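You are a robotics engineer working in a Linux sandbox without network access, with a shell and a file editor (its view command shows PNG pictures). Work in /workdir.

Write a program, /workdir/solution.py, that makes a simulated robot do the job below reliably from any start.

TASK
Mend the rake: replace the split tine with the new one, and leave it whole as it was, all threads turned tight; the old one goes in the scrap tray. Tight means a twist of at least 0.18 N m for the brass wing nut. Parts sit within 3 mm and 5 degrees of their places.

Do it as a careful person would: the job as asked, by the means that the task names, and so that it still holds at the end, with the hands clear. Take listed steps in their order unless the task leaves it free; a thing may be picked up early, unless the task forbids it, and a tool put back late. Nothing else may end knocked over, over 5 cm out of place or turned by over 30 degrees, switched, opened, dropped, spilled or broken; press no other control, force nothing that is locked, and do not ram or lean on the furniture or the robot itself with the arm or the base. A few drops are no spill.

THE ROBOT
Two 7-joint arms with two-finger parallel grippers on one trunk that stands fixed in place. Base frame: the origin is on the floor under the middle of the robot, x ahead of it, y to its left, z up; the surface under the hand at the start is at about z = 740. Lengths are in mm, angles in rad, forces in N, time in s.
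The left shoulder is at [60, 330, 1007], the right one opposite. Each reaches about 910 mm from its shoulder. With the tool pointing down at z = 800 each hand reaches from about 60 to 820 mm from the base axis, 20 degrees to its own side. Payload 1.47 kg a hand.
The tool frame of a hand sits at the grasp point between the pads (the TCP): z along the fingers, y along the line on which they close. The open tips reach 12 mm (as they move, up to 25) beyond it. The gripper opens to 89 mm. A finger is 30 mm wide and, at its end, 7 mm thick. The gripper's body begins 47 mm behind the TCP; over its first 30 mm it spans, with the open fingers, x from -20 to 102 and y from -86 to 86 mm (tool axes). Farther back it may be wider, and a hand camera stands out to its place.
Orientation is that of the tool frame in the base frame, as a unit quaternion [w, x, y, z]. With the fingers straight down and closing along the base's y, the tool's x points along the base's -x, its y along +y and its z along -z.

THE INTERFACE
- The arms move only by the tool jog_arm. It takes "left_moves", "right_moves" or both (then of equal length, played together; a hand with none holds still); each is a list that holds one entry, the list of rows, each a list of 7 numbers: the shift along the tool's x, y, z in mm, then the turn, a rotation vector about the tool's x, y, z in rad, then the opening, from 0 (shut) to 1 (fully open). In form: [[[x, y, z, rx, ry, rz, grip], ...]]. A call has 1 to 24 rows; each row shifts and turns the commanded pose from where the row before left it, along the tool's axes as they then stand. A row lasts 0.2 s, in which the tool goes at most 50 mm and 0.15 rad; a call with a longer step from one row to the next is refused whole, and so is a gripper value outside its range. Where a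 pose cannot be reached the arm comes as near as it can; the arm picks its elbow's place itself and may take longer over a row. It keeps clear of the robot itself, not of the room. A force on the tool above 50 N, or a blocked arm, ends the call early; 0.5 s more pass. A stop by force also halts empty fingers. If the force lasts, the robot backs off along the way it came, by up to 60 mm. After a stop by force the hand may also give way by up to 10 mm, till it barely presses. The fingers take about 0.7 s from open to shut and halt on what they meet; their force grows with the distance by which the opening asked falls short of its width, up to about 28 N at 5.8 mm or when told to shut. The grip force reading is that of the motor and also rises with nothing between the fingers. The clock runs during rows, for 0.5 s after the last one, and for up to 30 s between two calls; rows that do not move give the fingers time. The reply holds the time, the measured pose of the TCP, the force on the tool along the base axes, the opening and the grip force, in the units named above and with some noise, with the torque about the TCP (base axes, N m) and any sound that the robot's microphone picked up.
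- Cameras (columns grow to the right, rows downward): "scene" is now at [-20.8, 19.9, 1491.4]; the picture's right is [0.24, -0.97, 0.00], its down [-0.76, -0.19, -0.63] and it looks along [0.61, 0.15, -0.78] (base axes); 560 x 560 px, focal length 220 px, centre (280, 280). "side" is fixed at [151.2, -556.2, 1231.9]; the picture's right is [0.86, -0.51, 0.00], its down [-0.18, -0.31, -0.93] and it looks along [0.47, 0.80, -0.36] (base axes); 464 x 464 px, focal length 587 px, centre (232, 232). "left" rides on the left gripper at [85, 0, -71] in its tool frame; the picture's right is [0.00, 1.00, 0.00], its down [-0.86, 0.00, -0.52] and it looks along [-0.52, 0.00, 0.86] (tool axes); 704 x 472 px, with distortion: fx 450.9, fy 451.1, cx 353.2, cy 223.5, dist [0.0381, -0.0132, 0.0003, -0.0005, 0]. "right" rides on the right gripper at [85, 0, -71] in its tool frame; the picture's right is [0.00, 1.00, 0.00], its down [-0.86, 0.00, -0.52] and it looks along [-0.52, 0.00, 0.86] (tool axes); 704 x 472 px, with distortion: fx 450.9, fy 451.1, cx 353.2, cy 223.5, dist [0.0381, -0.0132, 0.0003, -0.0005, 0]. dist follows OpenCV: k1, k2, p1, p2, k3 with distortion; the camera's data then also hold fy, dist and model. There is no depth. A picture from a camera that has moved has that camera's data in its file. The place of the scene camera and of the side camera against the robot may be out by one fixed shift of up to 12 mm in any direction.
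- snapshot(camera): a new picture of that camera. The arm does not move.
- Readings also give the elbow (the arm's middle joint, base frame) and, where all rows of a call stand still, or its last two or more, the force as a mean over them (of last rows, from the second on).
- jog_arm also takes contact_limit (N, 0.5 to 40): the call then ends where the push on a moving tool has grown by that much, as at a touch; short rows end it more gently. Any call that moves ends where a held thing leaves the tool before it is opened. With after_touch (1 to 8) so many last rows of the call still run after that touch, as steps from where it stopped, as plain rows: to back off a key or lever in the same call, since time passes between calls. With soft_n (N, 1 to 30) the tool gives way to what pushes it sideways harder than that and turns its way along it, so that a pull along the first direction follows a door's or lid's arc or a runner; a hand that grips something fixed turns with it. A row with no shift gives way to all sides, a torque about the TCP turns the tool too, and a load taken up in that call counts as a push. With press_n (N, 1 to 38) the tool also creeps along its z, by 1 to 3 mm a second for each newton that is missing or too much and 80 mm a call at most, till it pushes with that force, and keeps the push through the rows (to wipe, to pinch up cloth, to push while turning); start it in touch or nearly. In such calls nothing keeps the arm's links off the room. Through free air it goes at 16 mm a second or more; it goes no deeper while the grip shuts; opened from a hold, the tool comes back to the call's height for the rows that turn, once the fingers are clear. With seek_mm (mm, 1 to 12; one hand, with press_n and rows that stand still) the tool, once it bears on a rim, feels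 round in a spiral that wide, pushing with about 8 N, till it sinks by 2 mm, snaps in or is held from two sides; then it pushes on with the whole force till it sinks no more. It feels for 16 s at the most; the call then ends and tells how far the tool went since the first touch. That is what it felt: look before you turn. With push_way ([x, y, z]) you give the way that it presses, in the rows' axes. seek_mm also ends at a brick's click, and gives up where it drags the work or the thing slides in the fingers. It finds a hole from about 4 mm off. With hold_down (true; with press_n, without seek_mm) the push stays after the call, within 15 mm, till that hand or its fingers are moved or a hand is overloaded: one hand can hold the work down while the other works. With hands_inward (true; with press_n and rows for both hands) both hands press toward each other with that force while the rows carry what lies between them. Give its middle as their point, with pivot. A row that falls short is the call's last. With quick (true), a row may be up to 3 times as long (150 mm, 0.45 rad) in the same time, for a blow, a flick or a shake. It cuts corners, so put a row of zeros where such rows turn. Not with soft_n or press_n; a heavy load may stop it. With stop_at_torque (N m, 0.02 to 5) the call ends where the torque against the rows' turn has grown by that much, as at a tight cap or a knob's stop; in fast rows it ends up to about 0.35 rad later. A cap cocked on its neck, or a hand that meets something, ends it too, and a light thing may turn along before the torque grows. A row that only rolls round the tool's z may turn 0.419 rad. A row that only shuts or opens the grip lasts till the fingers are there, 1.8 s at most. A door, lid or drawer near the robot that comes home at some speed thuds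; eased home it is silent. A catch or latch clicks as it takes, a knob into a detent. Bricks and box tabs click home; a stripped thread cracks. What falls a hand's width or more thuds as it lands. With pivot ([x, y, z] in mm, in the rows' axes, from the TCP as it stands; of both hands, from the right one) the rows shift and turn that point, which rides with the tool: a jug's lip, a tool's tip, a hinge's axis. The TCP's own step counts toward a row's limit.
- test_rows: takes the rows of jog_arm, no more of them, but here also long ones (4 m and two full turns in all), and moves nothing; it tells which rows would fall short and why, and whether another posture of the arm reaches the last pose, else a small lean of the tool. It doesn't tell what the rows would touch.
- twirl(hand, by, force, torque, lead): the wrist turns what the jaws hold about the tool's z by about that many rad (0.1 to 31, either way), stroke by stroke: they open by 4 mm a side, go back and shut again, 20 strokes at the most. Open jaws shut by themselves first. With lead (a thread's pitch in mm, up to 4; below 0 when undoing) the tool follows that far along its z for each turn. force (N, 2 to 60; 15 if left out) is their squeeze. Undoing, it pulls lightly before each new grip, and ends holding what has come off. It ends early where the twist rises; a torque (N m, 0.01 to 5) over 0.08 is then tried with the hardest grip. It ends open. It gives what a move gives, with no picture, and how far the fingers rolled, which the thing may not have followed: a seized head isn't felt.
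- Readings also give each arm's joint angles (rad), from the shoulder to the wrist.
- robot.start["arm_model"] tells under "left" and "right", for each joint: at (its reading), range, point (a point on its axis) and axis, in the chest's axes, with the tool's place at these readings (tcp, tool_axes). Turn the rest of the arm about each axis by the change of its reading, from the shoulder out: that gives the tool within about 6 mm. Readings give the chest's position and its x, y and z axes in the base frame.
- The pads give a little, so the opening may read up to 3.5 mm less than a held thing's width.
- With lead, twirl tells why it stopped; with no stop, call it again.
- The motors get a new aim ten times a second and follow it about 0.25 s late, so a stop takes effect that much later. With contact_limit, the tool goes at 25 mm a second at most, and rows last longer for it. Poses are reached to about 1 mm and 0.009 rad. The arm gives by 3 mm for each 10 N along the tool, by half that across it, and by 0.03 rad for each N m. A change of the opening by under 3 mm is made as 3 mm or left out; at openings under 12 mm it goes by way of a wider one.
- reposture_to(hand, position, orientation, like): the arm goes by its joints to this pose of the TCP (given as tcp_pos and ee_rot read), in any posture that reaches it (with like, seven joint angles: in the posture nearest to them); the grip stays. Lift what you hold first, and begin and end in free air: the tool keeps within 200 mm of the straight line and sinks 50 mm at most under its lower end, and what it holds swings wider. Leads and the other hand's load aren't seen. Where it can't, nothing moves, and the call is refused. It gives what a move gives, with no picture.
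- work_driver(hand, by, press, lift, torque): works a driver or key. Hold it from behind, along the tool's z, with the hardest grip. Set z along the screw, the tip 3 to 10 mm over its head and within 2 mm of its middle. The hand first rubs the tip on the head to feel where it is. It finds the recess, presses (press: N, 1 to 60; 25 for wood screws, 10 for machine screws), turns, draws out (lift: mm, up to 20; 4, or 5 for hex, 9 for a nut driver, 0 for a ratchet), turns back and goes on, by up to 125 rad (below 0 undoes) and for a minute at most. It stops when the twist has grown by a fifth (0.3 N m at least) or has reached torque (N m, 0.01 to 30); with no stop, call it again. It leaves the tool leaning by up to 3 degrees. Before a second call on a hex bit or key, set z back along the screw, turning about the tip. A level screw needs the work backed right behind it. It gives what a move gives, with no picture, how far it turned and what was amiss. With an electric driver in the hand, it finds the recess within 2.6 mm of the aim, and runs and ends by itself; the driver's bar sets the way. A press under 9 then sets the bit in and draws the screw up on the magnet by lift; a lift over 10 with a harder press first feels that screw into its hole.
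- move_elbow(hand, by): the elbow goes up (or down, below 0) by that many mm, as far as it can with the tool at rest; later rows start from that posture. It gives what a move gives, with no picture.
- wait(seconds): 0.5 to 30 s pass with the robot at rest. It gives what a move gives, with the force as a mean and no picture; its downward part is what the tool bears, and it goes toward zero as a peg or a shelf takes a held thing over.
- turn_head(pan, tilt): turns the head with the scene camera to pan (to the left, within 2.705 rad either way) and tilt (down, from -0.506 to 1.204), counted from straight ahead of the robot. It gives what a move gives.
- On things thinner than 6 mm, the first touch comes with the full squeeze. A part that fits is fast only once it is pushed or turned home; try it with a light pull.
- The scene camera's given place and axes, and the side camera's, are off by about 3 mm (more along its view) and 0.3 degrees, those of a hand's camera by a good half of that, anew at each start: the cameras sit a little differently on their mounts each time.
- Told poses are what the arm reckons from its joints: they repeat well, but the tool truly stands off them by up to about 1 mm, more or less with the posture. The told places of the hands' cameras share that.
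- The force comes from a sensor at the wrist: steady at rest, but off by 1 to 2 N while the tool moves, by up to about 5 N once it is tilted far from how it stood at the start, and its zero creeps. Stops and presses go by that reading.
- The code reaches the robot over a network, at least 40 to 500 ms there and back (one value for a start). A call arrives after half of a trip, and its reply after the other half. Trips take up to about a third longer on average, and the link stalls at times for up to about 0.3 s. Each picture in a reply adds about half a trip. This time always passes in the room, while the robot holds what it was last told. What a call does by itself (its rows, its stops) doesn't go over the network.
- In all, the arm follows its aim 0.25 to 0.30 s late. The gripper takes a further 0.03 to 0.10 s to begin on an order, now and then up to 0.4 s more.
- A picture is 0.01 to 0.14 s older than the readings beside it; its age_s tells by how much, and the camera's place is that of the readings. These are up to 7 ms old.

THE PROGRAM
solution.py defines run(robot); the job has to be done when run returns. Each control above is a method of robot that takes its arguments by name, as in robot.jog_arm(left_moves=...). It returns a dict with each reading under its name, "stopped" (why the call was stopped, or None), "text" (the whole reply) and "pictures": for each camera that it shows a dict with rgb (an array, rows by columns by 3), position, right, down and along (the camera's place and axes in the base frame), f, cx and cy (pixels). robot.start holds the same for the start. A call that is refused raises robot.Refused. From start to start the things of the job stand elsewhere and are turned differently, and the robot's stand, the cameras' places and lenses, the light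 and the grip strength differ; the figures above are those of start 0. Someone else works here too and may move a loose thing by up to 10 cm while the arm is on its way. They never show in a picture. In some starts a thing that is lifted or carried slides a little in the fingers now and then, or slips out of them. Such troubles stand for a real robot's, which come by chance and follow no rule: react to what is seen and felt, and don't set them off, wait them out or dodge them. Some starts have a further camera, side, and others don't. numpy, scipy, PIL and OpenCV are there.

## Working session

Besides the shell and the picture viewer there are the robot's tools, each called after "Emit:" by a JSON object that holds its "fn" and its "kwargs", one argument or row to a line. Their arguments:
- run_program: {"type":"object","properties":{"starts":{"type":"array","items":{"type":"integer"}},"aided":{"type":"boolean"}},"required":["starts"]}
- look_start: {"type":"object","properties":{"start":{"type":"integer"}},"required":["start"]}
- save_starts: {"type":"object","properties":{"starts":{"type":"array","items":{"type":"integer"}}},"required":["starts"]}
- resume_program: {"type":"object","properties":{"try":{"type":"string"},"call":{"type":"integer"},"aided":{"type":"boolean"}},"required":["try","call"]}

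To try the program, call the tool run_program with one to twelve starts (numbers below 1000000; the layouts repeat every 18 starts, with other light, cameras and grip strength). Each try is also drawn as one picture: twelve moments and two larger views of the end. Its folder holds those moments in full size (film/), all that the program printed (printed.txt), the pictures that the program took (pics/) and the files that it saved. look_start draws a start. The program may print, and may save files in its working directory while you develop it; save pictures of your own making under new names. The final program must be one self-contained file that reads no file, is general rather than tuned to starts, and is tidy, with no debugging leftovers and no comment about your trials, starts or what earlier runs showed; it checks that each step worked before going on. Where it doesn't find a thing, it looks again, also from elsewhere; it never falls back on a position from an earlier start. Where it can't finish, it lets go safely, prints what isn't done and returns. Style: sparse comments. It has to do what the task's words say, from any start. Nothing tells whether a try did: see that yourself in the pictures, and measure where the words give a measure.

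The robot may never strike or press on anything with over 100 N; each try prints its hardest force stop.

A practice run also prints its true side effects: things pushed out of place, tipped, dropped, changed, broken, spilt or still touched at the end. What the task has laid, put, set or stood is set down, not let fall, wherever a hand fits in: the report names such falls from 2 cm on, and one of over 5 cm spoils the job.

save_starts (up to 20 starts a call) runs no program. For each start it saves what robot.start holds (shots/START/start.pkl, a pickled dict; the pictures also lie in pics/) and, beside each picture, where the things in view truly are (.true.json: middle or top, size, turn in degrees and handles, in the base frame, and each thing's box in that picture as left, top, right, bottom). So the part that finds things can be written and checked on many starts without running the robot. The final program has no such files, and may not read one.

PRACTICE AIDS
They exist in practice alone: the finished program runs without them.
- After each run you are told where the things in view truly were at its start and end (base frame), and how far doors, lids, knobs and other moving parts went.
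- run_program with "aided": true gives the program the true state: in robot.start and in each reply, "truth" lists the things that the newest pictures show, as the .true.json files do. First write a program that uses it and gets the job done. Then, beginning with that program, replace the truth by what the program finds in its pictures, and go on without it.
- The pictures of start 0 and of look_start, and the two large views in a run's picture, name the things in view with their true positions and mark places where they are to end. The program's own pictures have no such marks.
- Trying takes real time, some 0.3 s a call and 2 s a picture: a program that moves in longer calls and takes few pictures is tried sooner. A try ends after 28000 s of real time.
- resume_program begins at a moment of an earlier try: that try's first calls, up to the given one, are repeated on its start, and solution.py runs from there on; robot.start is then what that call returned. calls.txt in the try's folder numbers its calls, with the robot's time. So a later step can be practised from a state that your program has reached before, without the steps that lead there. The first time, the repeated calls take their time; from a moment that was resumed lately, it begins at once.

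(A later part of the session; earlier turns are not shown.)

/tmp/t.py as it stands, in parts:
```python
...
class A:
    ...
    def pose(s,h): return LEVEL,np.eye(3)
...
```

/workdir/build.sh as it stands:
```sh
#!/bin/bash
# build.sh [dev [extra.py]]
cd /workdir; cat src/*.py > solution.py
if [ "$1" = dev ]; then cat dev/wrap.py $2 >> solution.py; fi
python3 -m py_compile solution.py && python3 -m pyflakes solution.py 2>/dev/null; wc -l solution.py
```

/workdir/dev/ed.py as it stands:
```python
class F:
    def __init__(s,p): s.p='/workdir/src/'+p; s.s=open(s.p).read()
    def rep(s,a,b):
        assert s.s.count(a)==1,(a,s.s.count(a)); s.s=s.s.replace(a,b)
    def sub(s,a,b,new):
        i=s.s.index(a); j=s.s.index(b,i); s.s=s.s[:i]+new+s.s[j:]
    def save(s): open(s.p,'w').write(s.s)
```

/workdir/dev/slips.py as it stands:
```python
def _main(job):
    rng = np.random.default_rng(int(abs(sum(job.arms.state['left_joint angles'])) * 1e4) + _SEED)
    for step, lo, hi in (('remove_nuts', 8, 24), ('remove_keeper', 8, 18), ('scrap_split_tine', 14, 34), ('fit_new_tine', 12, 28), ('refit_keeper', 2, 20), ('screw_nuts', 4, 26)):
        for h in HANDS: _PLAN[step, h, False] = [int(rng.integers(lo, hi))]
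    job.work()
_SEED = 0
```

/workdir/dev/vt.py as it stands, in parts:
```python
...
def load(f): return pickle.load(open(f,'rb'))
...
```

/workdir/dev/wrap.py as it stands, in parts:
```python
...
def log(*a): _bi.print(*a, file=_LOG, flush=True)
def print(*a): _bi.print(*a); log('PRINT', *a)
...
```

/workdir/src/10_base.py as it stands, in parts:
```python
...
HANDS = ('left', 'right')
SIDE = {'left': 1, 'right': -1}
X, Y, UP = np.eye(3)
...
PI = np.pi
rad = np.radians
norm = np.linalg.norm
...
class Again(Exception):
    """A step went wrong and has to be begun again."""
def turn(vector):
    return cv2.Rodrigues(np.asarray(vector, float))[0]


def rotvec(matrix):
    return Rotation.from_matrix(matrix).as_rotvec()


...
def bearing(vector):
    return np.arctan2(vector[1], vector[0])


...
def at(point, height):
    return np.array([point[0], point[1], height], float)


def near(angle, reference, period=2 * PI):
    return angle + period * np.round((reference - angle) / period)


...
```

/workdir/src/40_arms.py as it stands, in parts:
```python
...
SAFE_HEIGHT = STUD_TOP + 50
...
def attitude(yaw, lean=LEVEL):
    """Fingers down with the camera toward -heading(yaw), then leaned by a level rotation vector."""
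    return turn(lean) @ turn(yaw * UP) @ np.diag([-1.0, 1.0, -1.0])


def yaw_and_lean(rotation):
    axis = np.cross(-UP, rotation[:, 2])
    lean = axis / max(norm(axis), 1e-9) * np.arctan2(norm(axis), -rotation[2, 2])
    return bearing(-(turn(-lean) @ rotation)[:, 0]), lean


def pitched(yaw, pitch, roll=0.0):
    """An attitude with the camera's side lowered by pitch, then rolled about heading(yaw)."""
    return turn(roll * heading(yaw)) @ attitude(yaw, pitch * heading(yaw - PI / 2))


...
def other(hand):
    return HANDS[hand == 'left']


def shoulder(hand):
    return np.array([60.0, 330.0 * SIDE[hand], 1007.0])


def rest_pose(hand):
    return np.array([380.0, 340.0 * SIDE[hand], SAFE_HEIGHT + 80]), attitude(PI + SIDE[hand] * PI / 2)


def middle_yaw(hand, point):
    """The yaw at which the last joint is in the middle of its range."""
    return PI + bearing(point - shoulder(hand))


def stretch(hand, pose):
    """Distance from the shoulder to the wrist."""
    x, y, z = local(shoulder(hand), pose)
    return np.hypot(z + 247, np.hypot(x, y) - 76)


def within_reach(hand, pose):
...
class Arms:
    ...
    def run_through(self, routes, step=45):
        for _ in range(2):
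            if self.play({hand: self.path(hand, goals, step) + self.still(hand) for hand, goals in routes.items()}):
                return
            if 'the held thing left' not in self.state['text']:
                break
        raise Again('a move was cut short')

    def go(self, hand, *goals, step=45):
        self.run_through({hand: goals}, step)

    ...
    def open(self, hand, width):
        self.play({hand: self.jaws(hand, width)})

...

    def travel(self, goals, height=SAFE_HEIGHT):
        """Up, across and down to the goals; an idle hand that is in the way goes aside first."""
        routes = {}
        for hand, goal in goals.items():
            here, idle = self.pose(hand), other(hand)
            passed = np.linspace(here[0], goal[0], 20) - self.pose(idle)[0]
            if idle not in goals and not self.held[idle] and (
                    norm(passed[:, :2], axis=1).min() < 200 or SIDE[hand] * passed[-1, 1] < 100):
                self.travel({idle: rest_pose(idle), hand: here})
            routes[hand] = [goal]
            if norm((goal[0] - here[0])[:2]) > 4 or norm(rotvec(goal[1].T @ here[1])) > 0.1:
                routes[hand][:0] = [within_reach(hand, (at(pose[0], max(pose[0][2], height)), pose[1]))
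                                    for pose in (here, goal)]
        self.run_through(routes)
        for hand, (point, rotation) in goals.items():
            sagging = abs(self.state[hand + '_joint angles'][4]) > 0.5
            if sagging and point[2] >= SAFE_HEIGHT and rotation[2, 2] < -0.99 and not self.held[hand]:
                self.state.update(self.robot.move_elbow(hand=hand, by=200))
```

```bash
cd /workdir && awk '/^[0-9]+ /{n=$1} n>=195&&n<=219' runs/016_start410/log.txt | grep " l p=" | sed 's/ t=[0-9.]* l//; s/ l=.* j=/ j=/' | dev/fl 100; python3 - <<'EOF'
import pickle,glob,re,numpy as np
d=pickle.load(open('/workdir/shots/0/start.pkl','rb'))
for h in ('left','right'):
    print(h,[ (j['range'],np.round(j['axis'],2).tolist(),np.round(j['point']).tolist()) for j in d['arm_model'][h]['joints']] if 'joints' in d['arm_model'][h] else d['arm_model'][h])
for f in sorted(glob.glob('/workdir/runs/015_*/log.txt')):
    for h in 'lr':
        J=np.array([eval(m) for m in re.findall(r' %s p=.* j=(\[.*\])'%h,open(f).read())])
        print(f[-18:-8],h,J.min(0),J.max(0),(abs(J[:,0])>2).sum(),len(J))
EOF
```

```text
198 find_split_tine.travel.travel p=[380.9 339.8 1017.2] y=269.8 j=[0.3 -0.6 -0.2]
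199 find_split_tine.travel p=[619.3 -32.4 1003.3] y=90.2 j=[2.8 -0.8 -0.3]
201 scrap_split_tine.draw_tine.travel p=[620.1 -93.1 927.8] y=90.2 j=[3.0 -0.9 -0.4]
203 draw_tine.reach_for.go p=[619.1 -93.5 898.7] y=90.2 j=[3.0 -0.9 -0.4]
204 draw_tine.reach_for.feel p=[619.8 -93.3 878.5] y=90.2 j=[3.0 -1.0 -0.4]
205 draw_tine._gripped.grip p=[619.8 -93.3 878.5] y=90.2 j=[3.0 -1.0 -0.4]
206 draw_tine.rise.go p=[620.2 -93.7 890.0] y=90.2 j=[3.0 -1.0 -0.4]
207 draw_tine.rise.go p=[619.6 -93.2 985.0] y=90.2 j=[3.0 -0.9 -0.3]
209 lay_in_tray.look_down.travel p=[619.9 -93.3 1015.7] y=249.4 j=[3.1 -0.8 -0.3]
210 clear_hands.open p=[619.9 -93.3 1015.7] y=249.4 j=[3.1 -0.8 -0.3]
211 clear_hands.go p=[619.9 -93.3 1015.7] y=249.4 j=[3.1 -0.8 -0.3]
213 scrap_split_tine.draw_tine.travel p=[619.5 -92.3 927.5] y=90.5 j=[2.9 -1.2 -0.9]
215 tine_in_tray.look_down.travel p=[711.7 121.6 941.1] y=90.3 j=[3.1 -1.1 -1.0]
216 tine_in_tray.look_down.travel p=[711.7 121.6 941.0] y=90.3 j=[3.1 -1.1 -1.0]
218 search.look_down.travel p=[710.6 170.2 979.9] y=270.2 j=[3.0 -1.0 -0.9]
219 search.look_down.travel p=[710.6 170.0 980.0] y=270.2 j=[3.0 -0.9 -0.7]
left {'at': [1.15, -0.45553, -0.63844, 2.06595, -0.26738, 1.4556, -2.54801], 'range': [[-3.05433, 3.05433], [-2.02458, 2.05949], [-3.05433, 3.05433], [-0.05236, 3.15905], [-3.05433, 3.05433], [-1.65806, 3.10669], [-3.05433, 3.05433]], 'point': [[60.0, 330.0, 0.0], [60.0, 330.0, 0.0], [7.4, 447.6, 263.1], [51.4, 425.9, 281.7], [351.9, 247.6, 316.2], [351.9, 247.6, 316.2], [414.9, 205.1, 219.2]], 'axis': [[0.0, 0.0, -1.0], [0.9128, 0.4085, 0.0], [0.1797, -0.4015, -0.8981], [0.5144, 0.8165, -0.2621], [-0.8232, 0.5558, 0.1159], [0.5596, 0.8287, 0.0003], [0.0005, -0.0007, 1.0]], 'slides': [False, False, False, False, False, False, False], 'tcp': [414.8, 205.2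, 69.4], 'tool_axes': [[-1.0, 0.0004, 0.0005], [0.0004, 1.0, 0.0007], [-0.0005, 0.0007, -1.0]]}
right {'at': [0.69743, -0.22078, -0.02566, 1.9696, -0.00576, 1.3933, -2.46755], 'range': [[-3.05433, 3.05433], [-2.02458, 2.05949], [-3.05433, 3.05433], [-0.05236, 3.15905], [-3.05433, 3.05433], [-1.65806, 3.10669], [-3.05433, 3.05433]], 'point': [[60.0, -330.0, 0.0], [60.0, -330.0, 0.0], [10.8, -371.2, 285.9], [50.9, -339.3, 297.4], [325.4, -120.9, 312.9], [325.4, -120.9, 312.9], [384.8, -73.5, 215.9]], 'axis': [[0.0, 0.0, 1.0], [-0.6423, 0.7665, 0.0], [-0.1678, -0.1406, 0.9757], [-0.6229, 0.7823, 0.0056], [0.7693, 0.6138, -0.1773], [-0.6237, 0.7817, -0.0001], [-0.0005, -0.0005, -1.0]], 'slides': [False, False, False, False, False, False, False], 'tcp': [384.7, -73.6, 66.1], 'tool_axes': [[-1.0, 0.0005, 0.0005], [0.0005, 1.0, -0.0005], [-0.0005, -0.0005, -1.0]]}
5_start400 l [-2.4 -1.  -0.4] [0.9 0.6 1.2] 2 125
5_start400 r [-0.4 -0.8 -0.5] [2.4 0.7 0.7] 2 134
5_start403 l [-0.  -1.2 -0.9] [3.1 0.9 0.7] 27 135
5_start403 r [-0.4 -1.2 -1.2] [3.1 1.  1.5] 97 317
5_start407 l [-0.6 -1.6 -0.9] [3.  0.9 0.8] 63 282
5_start407 r [-2.5 -1.4 -0.8] [2.  1.  0.6] 3 167
5_start410 l [-0.1 -1.1 -1.1] [3.1 0.7 0.4] 73 153
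5_start410 r [ 0.1 -1.3 -2.7] [3.  0.8 0.7] 99 237
```

```bash
cd /workdir && cat > /tmp/x.py <<'EOF'
def _main(job):
    a=job.arms; R=a.robot; M=R.start['arm_model']
    def fk(h,q):
        m=M[h]; p=np.array(m['tcp'],float); 
        for i in reversed(range(7)):
            T=turn(np.array(m['axis'][i])*(q[i]-m['at'][i])); c=np.array(m['point'][i]); p=c+T@(p-c)
        return p+1007*UP
    def st(h,t): _bi.print(h[0],t,a.state['time'],a.pose(h)[0].round(),np.round(a.state[h+'_joint angles'],1).tolist())
    def repo(h,pose):
        q0=np.array(a.state[h+'_joint angles']); x,y,z,w=Rotation.from_matrix(pose[1]).as_quat()
        yaw=near(yaw_and_lean(pose[1])[0]-middle_yaw(h,pose[0]),0)
        like=[-SIDE[h]*bearing(pose[0]-shoulder(h)),0.2,0,1.4,0,1.3,SIDE[h]*yaw]
        try: a.state.update(R.reposture_to(hand=h,position=[float(v) for v in pose[0]],orientation=[w,x,y,z],like=[float(v) for v in like]))
        except R.Refused as e: _bi.print('refused',str(e)[:200]); return
        q1=np.array(a.state[h+'_joint angles']); P=np.array([fk(h,q0+(q1-q0)*s) for s in np.linspace(0,1,5)])
        st(h,'repo'); _bi.print('     ',P.round().astype(int).tolist(), a.state['stopped'])
    a.travel({h:rest_pose(h) for h in HANDS})
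    for h in HANDS:
        s=SIDE[h]; far=(np.array([620,-32.*s,1003]),pitched(PI-s*PI/2,rad(-30))); far2=(np.array([640,0.,960]),attitude(PI-s*PI/2))
        st(h,'rest'); 
        for k in range(3):
            a.go(h,far); st(h,'rows far')
            if abs(a.state[h+'_joint angles'][0])>2: break
            a.go(h,rest_pose(h)); st(h,'rows rest')
        repo(h,far); repo(h,far2); repo(h,rest_pose(h)); repo(h,far); a.go(h,rest_pose(h)); st(h,'rows rest'); repo(h,far2)
        a.go(h,(np.array([420,200.*s,936]),attitude(PI+s*PI/2))); st(h,'rows in'); a.go(h,(np.array([600,100.*s,936]),attitude(PI+s*PI/2))); st(h,'rows out')
        repo(h,rest_pose(h))
EOF
./build.sh dev /tmp/x.py
```

```text
1853 solution.py
```

Emit:
{"fn": "run_program", "kwargs": {
  "starts": [410],
  "aided": true
}}

```text
start 410: the program ran to its end; ended at 84 s after 24 calls; force stops 0; side effects: none; picture: runs/017_start410/film.png
truly, at the start (base frame, mm): tine middle [620.0, 14.0, 812.0], turned -90.0 degrees; tine middle [620.0, -14.0, 812.0], turned -90.0 degrees; tine middle [620.0, -42.0, 812.0], turned -90.0 degrees; tine middle [620.0, -70.0, 812.0], turned -90.0 degrees; tine middle [620.0, -320.0, 798.0], turned -90.0 degrees; tine middle [620.0, -126.0, 812.0], turned -90.0 degrees; tine middle [620.0, -154.0, 812.0], turned -90.0 degrees; keeper strip middle [620.0, -70.0, 868.0], turned -90.0 degrees; brass wing nut middle [620.0, 42.0, 884.0], turned -90.0 degrees; brass wing nut middle [620.0, -182.0, 884.0], turned -90.0 degrees; split tine middle [620.0, -98.0, 812.0], turned -90.0 degrees; rake scrap top [712.0, 137.0, 744.0], turned -65.0 degrees; olive rake middle [734.0, -70.0, 853.0], turned -90.0 degrees
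truly, at the end (base frame, mm): tine middle [620.0, 14.0, 812.0], turned -90.0 degrees; tine middle [620.0, -14.0, 812.0], turned -90.0 degrees; tine middle [620.0, -42.0, 812.0], turned -90.0 degrees; tine middle [620.0, -70.0, 812.0], turned -90.0 degrees; tine middle [620.0, -320.0, 798.0], turned -90.0 degrees; tine middle [620.0, -126.0, 812.0], turned -90.0 degrees; tine middle [620.0, -154.0, 812.0], turned -90.0 degrees; keeper strip middle [620.0, -70.0, 868.0], turned -90.0 degrees; brass wing nut middle [620.0, 42.0, 884.0], turned -90.0 degrees; brass wing nut middle [620.0, -182.0, 884.0], turned -90.0 degrees; split tine middle [620.0, -98.0, 812.0], turned -90.0 degrees; rake scrap top [712.0, 137.0, 744.0], turned -65.0 degrees; olive rake middle [734.0, -70.0, 853.0], turned -90.0 degrees
70, -64, 1171], [620, -32, 1003]] None
l repo 25.1 [640.   0. 961.] [0.5, 0.8, 0.0, 0.9, -0.0, 1.4, -1.1]
      [[620, -32, 1003], [626, -27, 990], [632, -18, 977], [637, -9, 967], [640, 0, 961]] None
l repo 28.6 [ 380.  340. 1016.] [-0.5, -0.6, 0.4, 2.4, 0.2, 1.3, 1.3]
      [[640, 0, 961], [618, 114, 1027], [554, 208, 1062], [470, 279, 1059], [380, 340, 1016]] None
l repo 32.2 [ 620.  -33. 1003.] [0.2, 0.5, 0.4, 1.4, 0.3, 1.0, -1.3]
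      [[380, 340, 1016], [465, 266, 1039], [536, 177, 1047], [589, 75, 1036], [620, -33, 1003]] None
l rows rest 36.8 [ 379.  340. 1016.] [0.3, -0.6, -0.3, 2.4, -0.1, 1.3, 1.7]
l repo 40.6 [640.  -0. 960.] [0.5, 0.8, 0.0, 1.0, -0.0, 1.4, -1.0]
      [[379, 340, 1016], [472, 290, 1053], [555, 205, 1054], [614, 102, 1020], [641, 0, 959]] None
l rows in 44.6 [419. 200. 935.] [1.0, -0.3, -0.6, 2.4, -0.2, 1.0, 2.1]
l rows out 46.5 [600. 100. 936.] [0.9, 0.5, -0.6, 1.6, 0.3, 1.2, 1.8]
l repo 48.9 [ 380.  340. 1016.] [-0.5, -0.6, 0.4, 2.4, 0.2, 1.3, 1.3]
      [[600, 100, 936], [564, 182, 972], [510, 243, 1014], [446, 292, 1033], [380, 340, 1017]] None
r rest 48.9 [ 380. -340. 1016.] [0.3, -0.6, -0.2, 2.4, -0.1, 1.3, 1.7]
r rows far 53.4 [ 620.   33. 1002.] [2.9, -0.7, -2.1, 1.4, -0.2, 1.0, -0.9]
r repo 58.0 [ 619.   32. 1003.] [0.2, 0.5, 0.3, 1.4, 0.4, 1.0, -1.3]
      [[620, 33, 1002], [592, -50, 1289], [524, 4, 1342], [564, 65, 1180], [619, 33, 1004]] None
r repo 60.0 [640.  -0. 960.] [0.5, 0.8, 0.0, 1.0, -0.0, 1.4, -1.0]
      [[619, 33, 1004], [626, 27, 990], [632, 18, 977], [637, 9, 966], [641, -1, 961]] None
r repo 63.5 [ 380. -340. 1016.] [-0.7, -0.6, 0.5, 2.4, 0.3, 1.3, 1.2]
      [[641, -1, 961], [618, -119, 1035], [551, -210, 1077], [467, -278, 1069], [380, -340, 1016]] None
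r repo 67.0 [ 620.   31. 1003.] [0.2, 0.5, 0.3, 1.4, 0.4, 1.0, -1.3]
      [[380, -340, 1016], [463, -267, 1047], [535, -180, 1059], [590, -80, 1046], [620, 31, 1003]] None
r rows rest 71.6 [ 379. -340. 1017.] [0.3, -0.6, -0.3, 2.4, -0.1, 1.3, 1.7]
r repo 75.4 [640.  -1. 959.] [0.5, 0.8, 0.1, 1.0, -0.0, 1.4, -1.0]
      [[380, -340, 1017], [472, -290, 1053], [555, -205, 1054], [613, -102, 1019], [640, -2, 959]] None
r rows in 79.4 [ 420. -200.  937.] [1.0, -0.3, -0.6, 2.4, -0.2, 1.0, 2.1]
r rows out 81.4 [ 600. -100.  936.] [0.9, 0.5, -0.6, 1.6, 0.3, 1.2, 1.8]
r repo 84.5 [ 381. -339. 1016.] [-0.5, -0.6, 0.4, 2.4, 0.2, 1.3, 1.3]
      [[600, -100, 936], [564, -182, 973], [510, -243, 1014], [446, -291, 1032], [380, -339, 1016]] None
time 84.5 calls 24
```

```bash
cd /workdir && python3 - <<'EOF'
exec(open('dev/ed.py').read())
f=F('40_arms.py')
i=f.s.index("    def travel(")
f.s=f.s[:i]+'''    def askew(self, hand):
        """Whether the shoulder has swung round or the elbow has sunk, as they may on a straight way."""
        joints = self.state[hand + '_joint angles']
        return abs(joints[0] - easy_posture(hand, self.pose(hand))[0]) > 1.3 or abs(joints[4]) > 0.9

    def swing(self, hand, pose):
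        """Goes by the joints into the easy posture; tells whether it could."""
        x, y, z, w = Rotation.from_matrix(pose[1]).as_quat().tolist()
        try:
            self.state.update(self.robot.reposture_to(hand=hand, position=pose[0].tolist(), orientation=[w, x, y, z],
                                                      like=easy_posture(hand, pose)))
        except self.robot.Refused:
            return False
        if self.state['stopped']:
            raise Again('a move was cut short')
        return True

    def travel(self, goals, height=SAFE_HEIGHT):
        """Up, across and down to the goals; an idle hand that is in the way goes aside first."""
        routes = {}
        for hand in sorted(goals, key=lambda hand: SIDE[hand] * self.pose(hand)[0][1]):
            here, goal, idle = self.pose(hand), goals[hand], other(hand)
            passed = np.linspace(here[0], goal[0], 20) - self.pose(idle)[0]
            if idle not in goals and not self.held[idle] and (
                    norm(passed[:, :2], axis=1).min() < 200 or SIDE[hand] * passed[-1, 1] < 100):
                self.travel({idle: rest_pose(idle), hand: here})
            routes[hand], distance = [goal], norm((goal[0] - here[0])[:2])
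            if distance < 4 and norm(rotvec(goal[1].T @ here[1])) < 0.1:
                continue
            up, across = (within_reach(hand, (at(pose[0], max(pose[0][2], height)), pose[1])) for pose in (here, goal))
            free = not self.held[hand] and max(here[1][2, 2], goal[1][2, 2]) < -0.75
            if free and (distance > 150 or self.askew(hand)):
                if norm(up[0] - here[0]) > 5:
                    self.go(hand, up)
                if self.swing(hand, across):
                    continue
            routes[hand][:0] = up, across
        self.run_through(routes)

'''
f.rep("def stretch(hand, pose):",'''def easy_posture(hand, pose):
    """Roughly the joint angles with the elbow up, between shoulder and hand."""
    swivel = near(yaw_and_lean(pose[1])[0] - middle_yaw(hand, pose[0]), 0)
    return [float(-SIDE[hand] * bearing(pose[0] - shoulder(hand))), 0.2, 0.0, 1.4, 0.0, 1.3, float(SIDE[hand] * swivel)]


def stretch(hand, pose):''')
f.save()
EOF
sed -i 's/^_SEED = 0/_SEED = 1/' dev/slips.py; ./build.sh dev dev/slips.py
```

```text
1858 solution.py
```

Emit:
{"fn": "run_program", "kwargs": {
  "starts": [401,404,409,414],
  "aided": true
}}

```text
start 401: the program ran to its end; ended at 1527 s after 767 calls; force stops 0; side effects: none; picture: runs/018_start401/film.png
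truly, at the start (base frame, mm): tine middle [670.0, 114.0, 812.0], turned -90.0 degrees; tine middle [670.0, 86.0, 812.0], turned -90.0 degrees; tine middle [670.0, 58.0, 812.0], turned -90.0 degrees; tine middle [670.0, 30.0, 812.0], turned -90.0 degrees; tine middle [670.0, -220.0, 798.0], turned -90.0 degrees; tine middle [670.0, -26.0, 812.0], turned -90.0 degrees; tine middle [670.0, -54.0, 812.0], turned -90.0 degrees; keeper strip middle [670.0, 30.0, 868.0], turned -90.0 degrees; brass wing nut middle [670.0, 142.0, 884.0], turned -90.0 degrees; brass wing nut middle [670.0, -82.0, 884.0], turned -90.0 degrees; split tine middle [670.0, 2.0, 812.0], turned -90.0 degrees; rake scrap top [726.0, 307.0, 744.0], turned -100.0 degrees; olive rake middle [784.0, 30.0, 853.0], turned -90.0 degrees
truly, at the end (base frame, mm): tine middle [670.0, 113.0, 812.0], turned -91.0 degrees; tine middle [670.0, 85.0, 812.0], turned -90.0 degrees; tine middle [670.0, 57.0, 812.0], turned -90.0 degrees; tine middle [670.0, 29.0, 812.0], turned -90.0 degrees; tine middle [672.0, -221.0, 798.0], turned -104.0 degrees; tine middle [670.0, -27.0, 812.0], turned -91.0 degrees; tine middle [669.0, -55.0, 812.0], turned -90.0 degrees; keeper strip middle [506.0, 29.0, 746.0], turned -90.0 degrees; brass wing nut middle [522.0, 265.0, 750.0], turned 92.0 degrees; brass wing nut middle [520.0, -185.0, 750.0], turned -91.0 degrees; split tine middle [726.0, 304.0, 750.0], turned 156.0 degrees; rake scrap top [726.0, 307.0, 744.0], turned -100.0 degrees; scrap tray middle [726.0, 307.0, 752.0], turned -100.0 degrees
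Setback: a part slipped out of the left hand.
Setback: a part slipped out of the right hand.
Setback: a nut does not come off.
Setback: a part slipped out of the left hand.
Setback: a part slipped out of the left hand.
Setback: a part slipped out of the right hand.
Setback: there is no room for a hand around the new tine.
Setback: there is no room for a hand around the new tine.
Setback: the new tine is nowhere to be seen.
Setback: there is no room for a hand around the new tine.
Setback: the new tine is nowhere to be seen.
Setback: there is no room for a hand around the new tine.
Not done: fit the new tine; put the keeper back; screw the nuts tight.
time 1527.0 calls 767

start 404: the program ran to its end; ended at 1340 s after 728 calls; force stops 0; side effects: none; picture: runs/018_start404/film.png
truly, at the start (base frame, mm): tine middle [620.0, 64.0, 812.0], turned -90.0 degrees; tine middle [620.0, 36.0, 812.0], turned -90.0 degrees; tine middle [620.0, 8.0, 812.0], turned -90.0 degrees; tine middle [620.0, -20.0, 812.0], turned -90.0 degrees; tine middle [620.0, -270.0, 798.0], turned -90.0 degrees; tine middle [620.0, -76.0, 812.0], turned -90.0 degrees; tine middle [620.0, -104.0, 812.0], turned -90.0 degrees; keeper strip middle [620.0, -20.0, 868.0], turned -90.0 degrees; brass wing nut middle [620.0, 92.0, 884.0], turned -90.0 degrees; brass wing nut middle [620.0, -132.0, 884.0], turned -90.0 degrees; split tine middle [620.0, -48.0, 812.0], turned -90.0 degrees; rake scrap top [502.0, 273.0, 744.0], turned -60.0 degrees; scrap tray middle [502.0, 273.0, 752.0], turned -60.0 degrees
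truly, at the end (base frame, mm): tine middle [620.0, 63.0, 812.0], turned -89.0 degrees; tine middle [620.0, 35.0, 812.0], turned -90.0 degrees; tine middle [620.0, 8.0, 812.0], turned -89.0 degrees; tine middle [620.0, -20.0, 812.0], turned -89.0 degrees; tine middle [620.0, -48.0, 812.0], turned -90.0 degrees; tine middle [620.0, -76.0, 812.0], turned -90.0 degrees; tine middle [621.0, -104.0, 812.0], turned -90.0 degrees; keeper strip middle [620.0, -21.0, 868.0], turned -90.0 degrees; brass wing nut middle [620.0, 92.0, 890.0], turned -90.0 degrees; brass wing nut middle [630.0, -199.0, 748.0], turned 68.0 degrees; split tine middle [501.0, 274.0, 750.0], turned -152.0 degrees; rake scrap top [502.0, 273.0, 744.0], turned -60.0 degrees; scrap tray middle [502.0, 273.0, 752.0], turned -60.0 degrees
Setback: a part slipped out of the left hand.
Setback: a part slipped out of the right hand.
Setback: a part slipped out of the right hand.
Setback: a part slipped out of the left hand.
Setback: a part slipped out of the right hand.
Setback: a part slipped out of the right hand.
Setback: a part slipped out of the right hand.
Setback: a part slipped out of the right hand.
Setback: the keeper is no longer where it was.
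Setback: a part slipped out of the right hand.
Setback: a part slipped out of the left hand.
Setback: a part slipped out of the right hand.
Setback: there is no room for a hand around the nut.
Setback: there is no room for a hand around the nut.
Setback: there is no room for a hand around the nut.
Setback: there is no room for a hand around the nut.
Setback: the nut will not lie as it should.
Not done: screw the nuts tight.
time 1339.8 calls 728

start 409: the program ran to its end; ended at 1228 s after 619 calls; force stops 0; side effects: none; picture: runs/018_start409/film.png
truly, at the start (base frame, mm): tine middle [620.0, 64.0, 812.0], turned -90.0 degrees; tine middle [620.0, 36.0, 812.0], turned -90.0 degrees; tine middle [620.0, 8.0, 812.0], turned -90.0 degrees; tine middle [620.0, -20.0, 812.0], turned -90.0 degrees; tine middle [620.0, -270.0, 798.0], turned -90.0 degrees; tine middle [620.0, -76.0, 812.0], turned -90.0 degrees; tine middle [620.0, -104.0, 812.0], turned -90.0 degrees; keeper strip middle [620.0, -20.0, 868.0], turned -90.0 degrees; brass wing nut middle [620.0, 92.0, 884.0], turned -90.0 degrees; brass wing nut middle [620.0, -132.0, 884.0], turned -90.0 degrees; split tine middle [620.0, -48.0, 812.0], turned -90.0 degrees; rake scrap top [606.0, 299.0, 744.0], turned -70.0 degrees; scrap tray middle [606.0, 299.0, 752.0], turned -70.0 degrees; olive rake middle [734.0, -20.0, 853.0], turned -90.0 degrees
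truly, at the end (base frame, mm): tine middle [620.0, 9.0, 812.0], turned -94.0 degrees; tine middle [620.0, -20.0, 812.0], turned -87.0 degrees; tine middle [620.0, -48.0, 812.0], turned -41.0 degrees; tine middle [620.0, -76.0, 812.0], turned -71.0 degrees; tine middle [620.0, -104.0, 812.0], turned -81.0 degrees; keeper strip middle [621.0, -19.0, 868.0], turned -90.0 degrees; brass wing nut middle [621.0, 92.0, 884.0], turned 26.0 degrees; brass wing nut middle [619.0, -132.0, 884.0], turned -124.0 degrees; split tine middle [606.0, 303.0, 750.0], turned -174.0 degrees; rake scrap top [606.0, 299.0, 744.0], turned -70.0 degrees; scrap tray middle [606.0, 299.0, 752.0], turned -70.0 degrees
Setback: a part slipped out of the left hand.
Setback: a part slipped out of the right hand.
Setback: a nut does not come off.
Setback: a nut does not come off.
Setback: a nut does not come off.
Setback: a part slipped out of the right hand.
Setback: a part slipped out of the left hand.
Setback: a part slipped out of the right hand.
Setback: the new tine will not go into its hole.
Setback: the new tine will not go back into its holder.
Setback: the new tine had fallen.
Setback: a part slipped out of the right hand.
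Setback: a part slipped out of the left hand.
Setback: a part slipped out of the right hand.
The left nut is tight at 0.60 N m.
The right nut is tight at 0.93 N m.
The rake is mended.
time 1227.6 calls 619

start 414: the program ran to its end; ended at 717 s after 396 calls; force stops 0; side effects: none; picture: runs/018_start414/film.png
truly, at the start (base frame, mm): tine middle [570.0, 164.0, 812.0], turned -90.0 degrees; tine middle [570.0, 136.0, 812.0], turned -90.0 degrees; tine middle [570.0, 108.0, 812.0], turned -90.0 degrees; tine middle [570.0, 80.0, 812.0], turned -90.0 degrees; tine middle [570.0, -170.0, 798.0], turned -90.0 degrees; tine middle [570.0, 24.0, 812.0], turned -90.0 degrees; tine middle [570.0, -4.0, 812.0], turned -90.0 degrees; keeper strip middle [570.0, 80.0, 868.0], turned -90.0 degrees; brass wing nut middle [570.0, 192.0, 884.0], turned -90.0 degrees; brass wing nut middle [570.0, -32.0, 884.0], turned -90.0 degrees; split tine middle [570.0, 52.0, 812.0], turned -90.0 degrees; rake scrap top [664.0, 287.0, 744.0], turned -64.0 degrees; olive rake middle [684.0, 80.0, 853.0], turned -90.0 degrees
truly, at the end (base frame, mm): tine middle [570.0, 163.0, 812.0], turned -90.0 degrees; tine middle [570.0, 135.0, 812.0], turned -90.0 degrees; tine middle [570.0, 107.0, 812.0], turned -90.0 degrees; tine middle [570.0, 79.0, 812.0], turned -90.0 degrees; tine middle [571.0, 51.0, 812.0], turned -101.0 degrees; tine middle [570.0, 23.0, 812.0], turned -90.0 degrees; tine middle [570.0, -5.0, 812.0], turned -91.0 degrees; keeper strip middle [500.0, 81.0, 746.0], turned -91.0 degrees; brass wing nut middle [421.0, 322.0, 750.0], turned -92.0 degrees; brass wing nut middle [421.0, -137.0, 750.0], turned -91.0 degrees; split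 tine middle [662.0, 294.0, 750.0], turned -140.0 degrees; rake scrap top [664.0, 287.0, 744.0], turned -64.0 degrees; scrap tray middle [664.0, 287.0, 752.0], turned -64.0 degrees; olive rake middle [685.0, 79.0, 853.0], turned -90.0 degrees
Setback: a part slipped out of the left hand.
Setback: a part slipped out of the left hand.
Setback: a part slipped out of the right hand.
Setback: a part slipped out of the left hand.
Setback: a part slipped out of the left hand.
Setback: a part slipped out of the right hand.
Setback: a part slipped out of the left hand.
Setback: a part slipped out of the left hand.
Setback: a part slipped out of the left hand.
Setback: the left hand met something beside the keeper.
Setback: the left hand met something beside the keeper.
Setback: the left hand met something beside the keeper.
Setback: the left hand met something beside the keeper.
Not done: put the keeper back; screw the nuts tight.
time 716.8 calls 396
```

```bash
cd /workdir && ls && wc -l src/*.py && ls runs | tail -20 && cat build.sh
```

```text
__pycache__
bak
build.sh
dev
pics
runs
shots
solution.py
src
start0
summ.py
   97 src/10_base.py
  164 src/20_view.py
  177 src/30_parts.py
  168 src/35_loose.py
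  254 src/40_arms.py
  234 src/45_bench.py
  666 src/50_job.py
 1760 total
012_start319
012_start327
012_start334
012_start340
012_start347
013_start400
013_start403
013_start407
013_start410
014_start407
015_start400
015_start403
015_start407
015_start410
016_start410
017_start410
018_start401
018_start404
018_start409
018_start414
#!/bin/bash
# build.sh [dev [extra.py]]
cd /workdir; cat src/*.py > solution.py
if [ "$1" = dev ]; then cat dev/wrap.py $2 >> solution.py; fi
python3 -m py_compile solution.py && python3 -m pyflakes solution.py 2>/dev/null; wc -l solution.py
```

```bash
cd /workdir && cat src/10_base.py src/20_view.py
```

```text
"""Mend the rake: wing nuts off, keeper off, split tine to the tray, new tine in, keeper on, nuts tight."""
import copy
import itertools

import cv2
import numpy as np
from scipy.spatial.transform import Rotation

HANDS = ('left', 'right')
SIDE = {'left': 1, 'right': -1}
X, Y, UP = np.eye(3)
LEVEL = np.zeros(3)
PI = np.pi
rad = np.radians
norm = np.linalg.norm

# Heights above the floor and sizes of the parts, in mm.
BENCH = 740.0
BEAM_TOP = BENCH + 107.5
HEAD_TOP = BENCH + 122.0
KEEPER_TOP = BENCH + 134.0
STUD_TOP = BENCH + 146.0
SPARE_TOP = BENCH + 108.0
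TRAY_FLOOR = BENCH + 4.0
TRAY_RIM = BENCH + 25.0
STUD_SPAN, TINE_PITCH, TINES = 112.0, 28.0, 7
KEEPER = np.array([256.0, 22.0, 12.0])
TRAY = np.array([140.0, 110.0])
HUB_RADIUS, HUB_HEIGHT = 8.4, 12.5
WING = np.array([(8.3, 3.0), (15.3, 5.3), (17.5, 18.0), (17.0, 20.3), (15.5, 21.0), (12.5, 20.3), (7.5, 12.5)])
HEAD_RADIUS, HEAD_HEIGHT, TINE_LENGTH = 8.0, 14.5, 100.0


    """A step went wrong and has to be begun again."""


def turn(vector):
    return cv2.Rodrigues(np.asarray(vector, float))[0]


def rotvec(matrix):
    return Rotation.from_matrix(matrix).as_rotvec()


def heading(angle):
    return np.array([np.cos(angle), np.sin(angle), 0.0])


def bearing(vector):
    return np.arctan2(vector[1], vector[0])


def unit(vector):
    return vector / norm(vector)


def at(point, height):
    return np.array([point[0], point[1], height], float)


def near(angle, reference, period=2 * PI):
    return angle + period * np.round((reference - angle) / period)


def raised(pose, by):
    return pose[0] + by * UP, pose[1]


def backed(pose, by):
    return pose[0] - by * pose[1][:, 2], pose[1]


def upright(point, yaw=0.0):
    return np.asarray(point, float), turn(yaw * UP)


def placed(points, pose):
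    return points @ pose[1].T + pose[0]


def local(points, pose):
    return (points - pose[0]) @ pose[1]


def compose(outer, inner):
    return placed(inner[0], outer), outer[1] @ inner[1]


def inverse(pose):
    return -pose[0] @ pose[1], pose[1].T


def cube(middle, reach):
    """A box is a pose with a low and a high corner."""
    return upright(middle), np.full(3, -reach), np.full(3, reach)


# ---------------------------------------------------------------- pictures

class View:
    """A picture with its camera model; colours are balanced on the blue-green bench."""

    def __init__(self, picture, mount_error=LEVEL):
        self.axes = np.array([picture['right'], picture['down'], picture['along']], float)
        self.eye = np.array(picture['position'], float) + mount_error @ self.axes
        self.focal = np.array([picture['f'], picture.get('fy', picture['f'])], float)
        self.centre = np.array([picture['cx'], picture['cy']], float)
        self.dist = np.array(picture.get('dist', np.zeros(5)), float)
        self.image = cv2.GaussianBlur(picture['rgb'].astype(np.float32), (0, 0), 0.7)
        self.size = np.array(self.image.shape[1::-1])
        red, green, blue = np.log(self.image + 4).transpose(2, 0, 1)
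        warm, cool, light = red - green, blue - green, self.image[..., 1]
        bench = (warm < -0.2) & (light > 60) & (self.image.max(2) < 250)
        if bench.mean() > 0.02:
            warm, cool = warm - np.median(warm[bench]) - 0.43, cool - np.median(cool[bench]) - 0.03
            light = light / np.median(light[bench])
        else:
            light = light / np.median(light)
        self.light = light
        self.bench = (warm < -0.22) & (cool > -0.25) & (light > 0.3)
        self.red = (warm > 0.42) & (warm + cool > 0.15) & (light > 0.1)
        self.yellow = (cool < -0.17) & (cool < -0.75 * warm) & (cool < -0.17 + 0.5 * warm) & (light > 0.15)
        self.brass = self.yellow & (cool < -0.5) & (cool < -0.35 - 1.5 * warm)
        self.grey = (abs(warm) < 0.17) & (abs(cool) < 0.17) & (light > 0.3)
        self.dark = light < 0.3

    def hues(self):
        """The same view without shading."""
        other, logs = copy.copy(self), np.log(self.image + 15)
        other.image = 100 + 400 * (logs - logs.mean(2, keepdims=True))
        return other

    def project(self, points):
        seen = (np.asarray(points, float) - self.eye) @ self.axes.T
        flat = np.clip(seen[..., :2] / np.maximum(seen[..., 2:], 1e-3), -1.4, 1.4)
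        k1, k2, p1, p2, k3 = self.dist
        x, y = flat[..., 0], flat[..., 1]
        r2 = x * x + y * y
        gain = 1 + r2 * (k1 + r2 * (k2 + r2 * k3))
        bent = [x * gain + 2 * p1 * x * y + p2 * (r2 + 2 * x * x), y * gain + p1 * (r2 + 2 * y * y) + 2 * p2 * x * y]
        return np.stack(bent, -1) * self.focal + self.centre

    def rays(self, pixels):
        flat = ((np.asarray(pixels, float) - self.centre) / self.focal).reshape(-1, 1, 2)
        flat = cv2.undistortPoints(flat, np.eye(3), self.dist).reshape(-1, 2)
        return np.c_[flat, np.ones(len(flat))] @ self.axes

    def lift(self, pixels, height):
        """Where the rays through the pixels meet a level plane."""
        rays = self.rays(pixels)
        return self.eye + rays * ((height - self.eye[2]) / np.minimum(rays[:, 2:], -0.05))

    def inside(self, pixels, margin=2):
        return np.all((pixels > margin) & (pixels < self.size - 1 - margin), axis=-1)

    def sample(self, layer, pixels):
        grid = np.asarray(pixels, np.float32).reshape(-1, pixels.shape[-2], 2)
        values = cv2.remap(np.asarray(layer, np.float32), grid, None, cv2.INTER_LINEAR, borderMode=cv2.BORDER_REPLICATE)
        return values.reshape(pixels.shape[:-1] + layer.shape[2:])

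    def share(self, layer, points):
        """Mean of a layer over those of the points that are in the picture."""
        pixels = self.project(points)
        seen = self.inside(pixels)
        return float(self.sample(layer, pixels)[seen].mean()) if seen.any() else 0.0

    def covered(self, boxes):
        """Mask of the pixels that show one of the boxes."""
        mask = np.zeros(self.light.shape, np.uint8)
        for pose, low, high in boxes:
            points = placed(np.stack(np.meshgrid(*np.linspace(low, high, 7).T), -1).reshape(-1, 3), pose)
            points = points[(points - self.eye) @ self.axes[2] > 20]
            if len(points):
                cv2.fillConvexPoly(mask, cv2.convexHull(self.project(points).astype(np.int32)), 1)
        return mask.astype(bool)

    def blobs(self, mask, height, least=12):
        """Connected patches of a mask, laid on a level plane."""
        count, labels, stats, _ = cv2.connectedComponentsWithStats(mask.astype(np.uint8))
        for index in np.flatnonzero(stats[:, cv2.CC_STAT_AREA] >= least):
            if index:
                pixels = np.argwhere(labels == index)[:, ::-1]
                yield Blob(self.lift(pixels[::1 + len(pixels) // 4000], height), self.inside(pixels).all())


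class Blob:
    def __init__(self, points, whole):
        self.points, self.whole = points, whole
        middle, sides, angle = cv2.minAreaRect(points[:, :2].astype(np.float32))
        self.middle = at(middle, points[0, 2])
        self.length, self.width = max(sides), min(sides)
        self.yaw = rad(angle) + (PI / 2 if sides[1] > sides[0] else 0)


def grown(mask, pixels):
    return cv2.dilate(mask.astype(np.uint8), np.ones((2 * pixels + 1,) * 2)) > 0


# An outline is an array of short segments, n x 2 x 3.

def chain(points):
    points = np.asarray(points, float)
    return np.stack([points[:-1], points[1:]], 1)


def line(start, end, count):
    return chain(np.linspace(start, end, count + 1))


def ring(radius, height, start=0.0, end=2 * PI, count=32):
    angles = np.linspace(start, end, count + 1)
    return chain(np.c_[radius * np.cos(angles), radius * np.sin(angles), np.full(count + 1, height)])


def crossings(view, outline):
    ends = view.project(outline)
    along = ends[:, 1] - ends[:, 0]
    return ends.mean(1), along[:, ::-1] * [1, -1] / (norm(along, axis=1, keepdims=True) + 1e-9)


def contrast(view, pixels, across):
    ahead, behind = view.sample(view.image, pixels + across), view.sample(view.image, pixels - across)
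    return norm(ahead - behind, axis=-1) / ((ahead + behind).mean(-1) / 2 + 40) * view.inside(pixels)


def slide_to_edges(view, outline, reach, normal=UP):
    """The shift within a plane, up to about reach, that lays an outline best on the picture's edges."""
    middle = outline.mean((0, 1))
    pixels, normals = crossings(view, outline)
    origin = view.project(middle)
    span = int(reach * view.focal[0] / norm(middle - view.eye)) + 1
    shifts = np.mgrid[-span:span + 1, -span:span + 1].reshape(2, -1).T[:, None]
    score = np.minimum(contrast(view, pixels + shifts, 1.2 * normals), 0.4).mean(1)
    ray = view.rays(origin + shifts[score.argmax()])[0]
    return view.eye + ray * ((middle - view.eye) @ normal) / (ray @ normal) - middle


def fit_edges(view, model, guess, spread, reaches=(3, 2, 1.5, 1.5)):
    """Refines the numbers of model(numbers) -> outline; returns them and the share of the outline found."""
    guess, spread = np.array(guess, float), np.array(spread, float)
    numbers = guess.copy()
    for reach in reaches:
        pixels, normals = crossings(view, model(numbers))
        steps = np.arange(-reach - 0.5, reach + 0.6, 0.25)
        edge = contrast(view, pixels[:, None] + steps[:, None] * normals[:, None], 0.7 * normals[:, None])
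        peaks = (edge[:, 1:-1] >= edge[:, :-2]) & (edge[:, 1:-1] > edge[:, 2:])
        ranked = peaks * edge[:, 1:-1] * np.exp(-(steps[1:-1] / reach) ** 2)
        offset = steps[1:-1][ranked.argmax(1)]
        strength = np.clip(ranked.max(1) / 0.12, 0, 1) ** 2
        slopes = np.stack([((crossings(view, model(numbers + nudge))[0] - pixels) * normals).sum(1) / 0.01
                           for nudge in np.diag(0.01 * spread)], 1)
        change = np.zeros(len(numbers))
        for _ in range(4):
            weight = strength / (1 + ((offset - slopes @ change) / (0.35 * reach)) ** 2) ** 2
            change = np.linalg.solve(slopes.T * weight @ slopes + np.eye(len(numbers)),
                                     slopes.T * weight @ offset + (guess - numbers) / spread)
        numbers = numbers + change * spread
    found = (strength > 0.25) & (abs(offset - slopes @ change) < 1.0)
    return numbers, found.sum() / max(view.inside(pixels).sum(), len(pixels) / 2)
```

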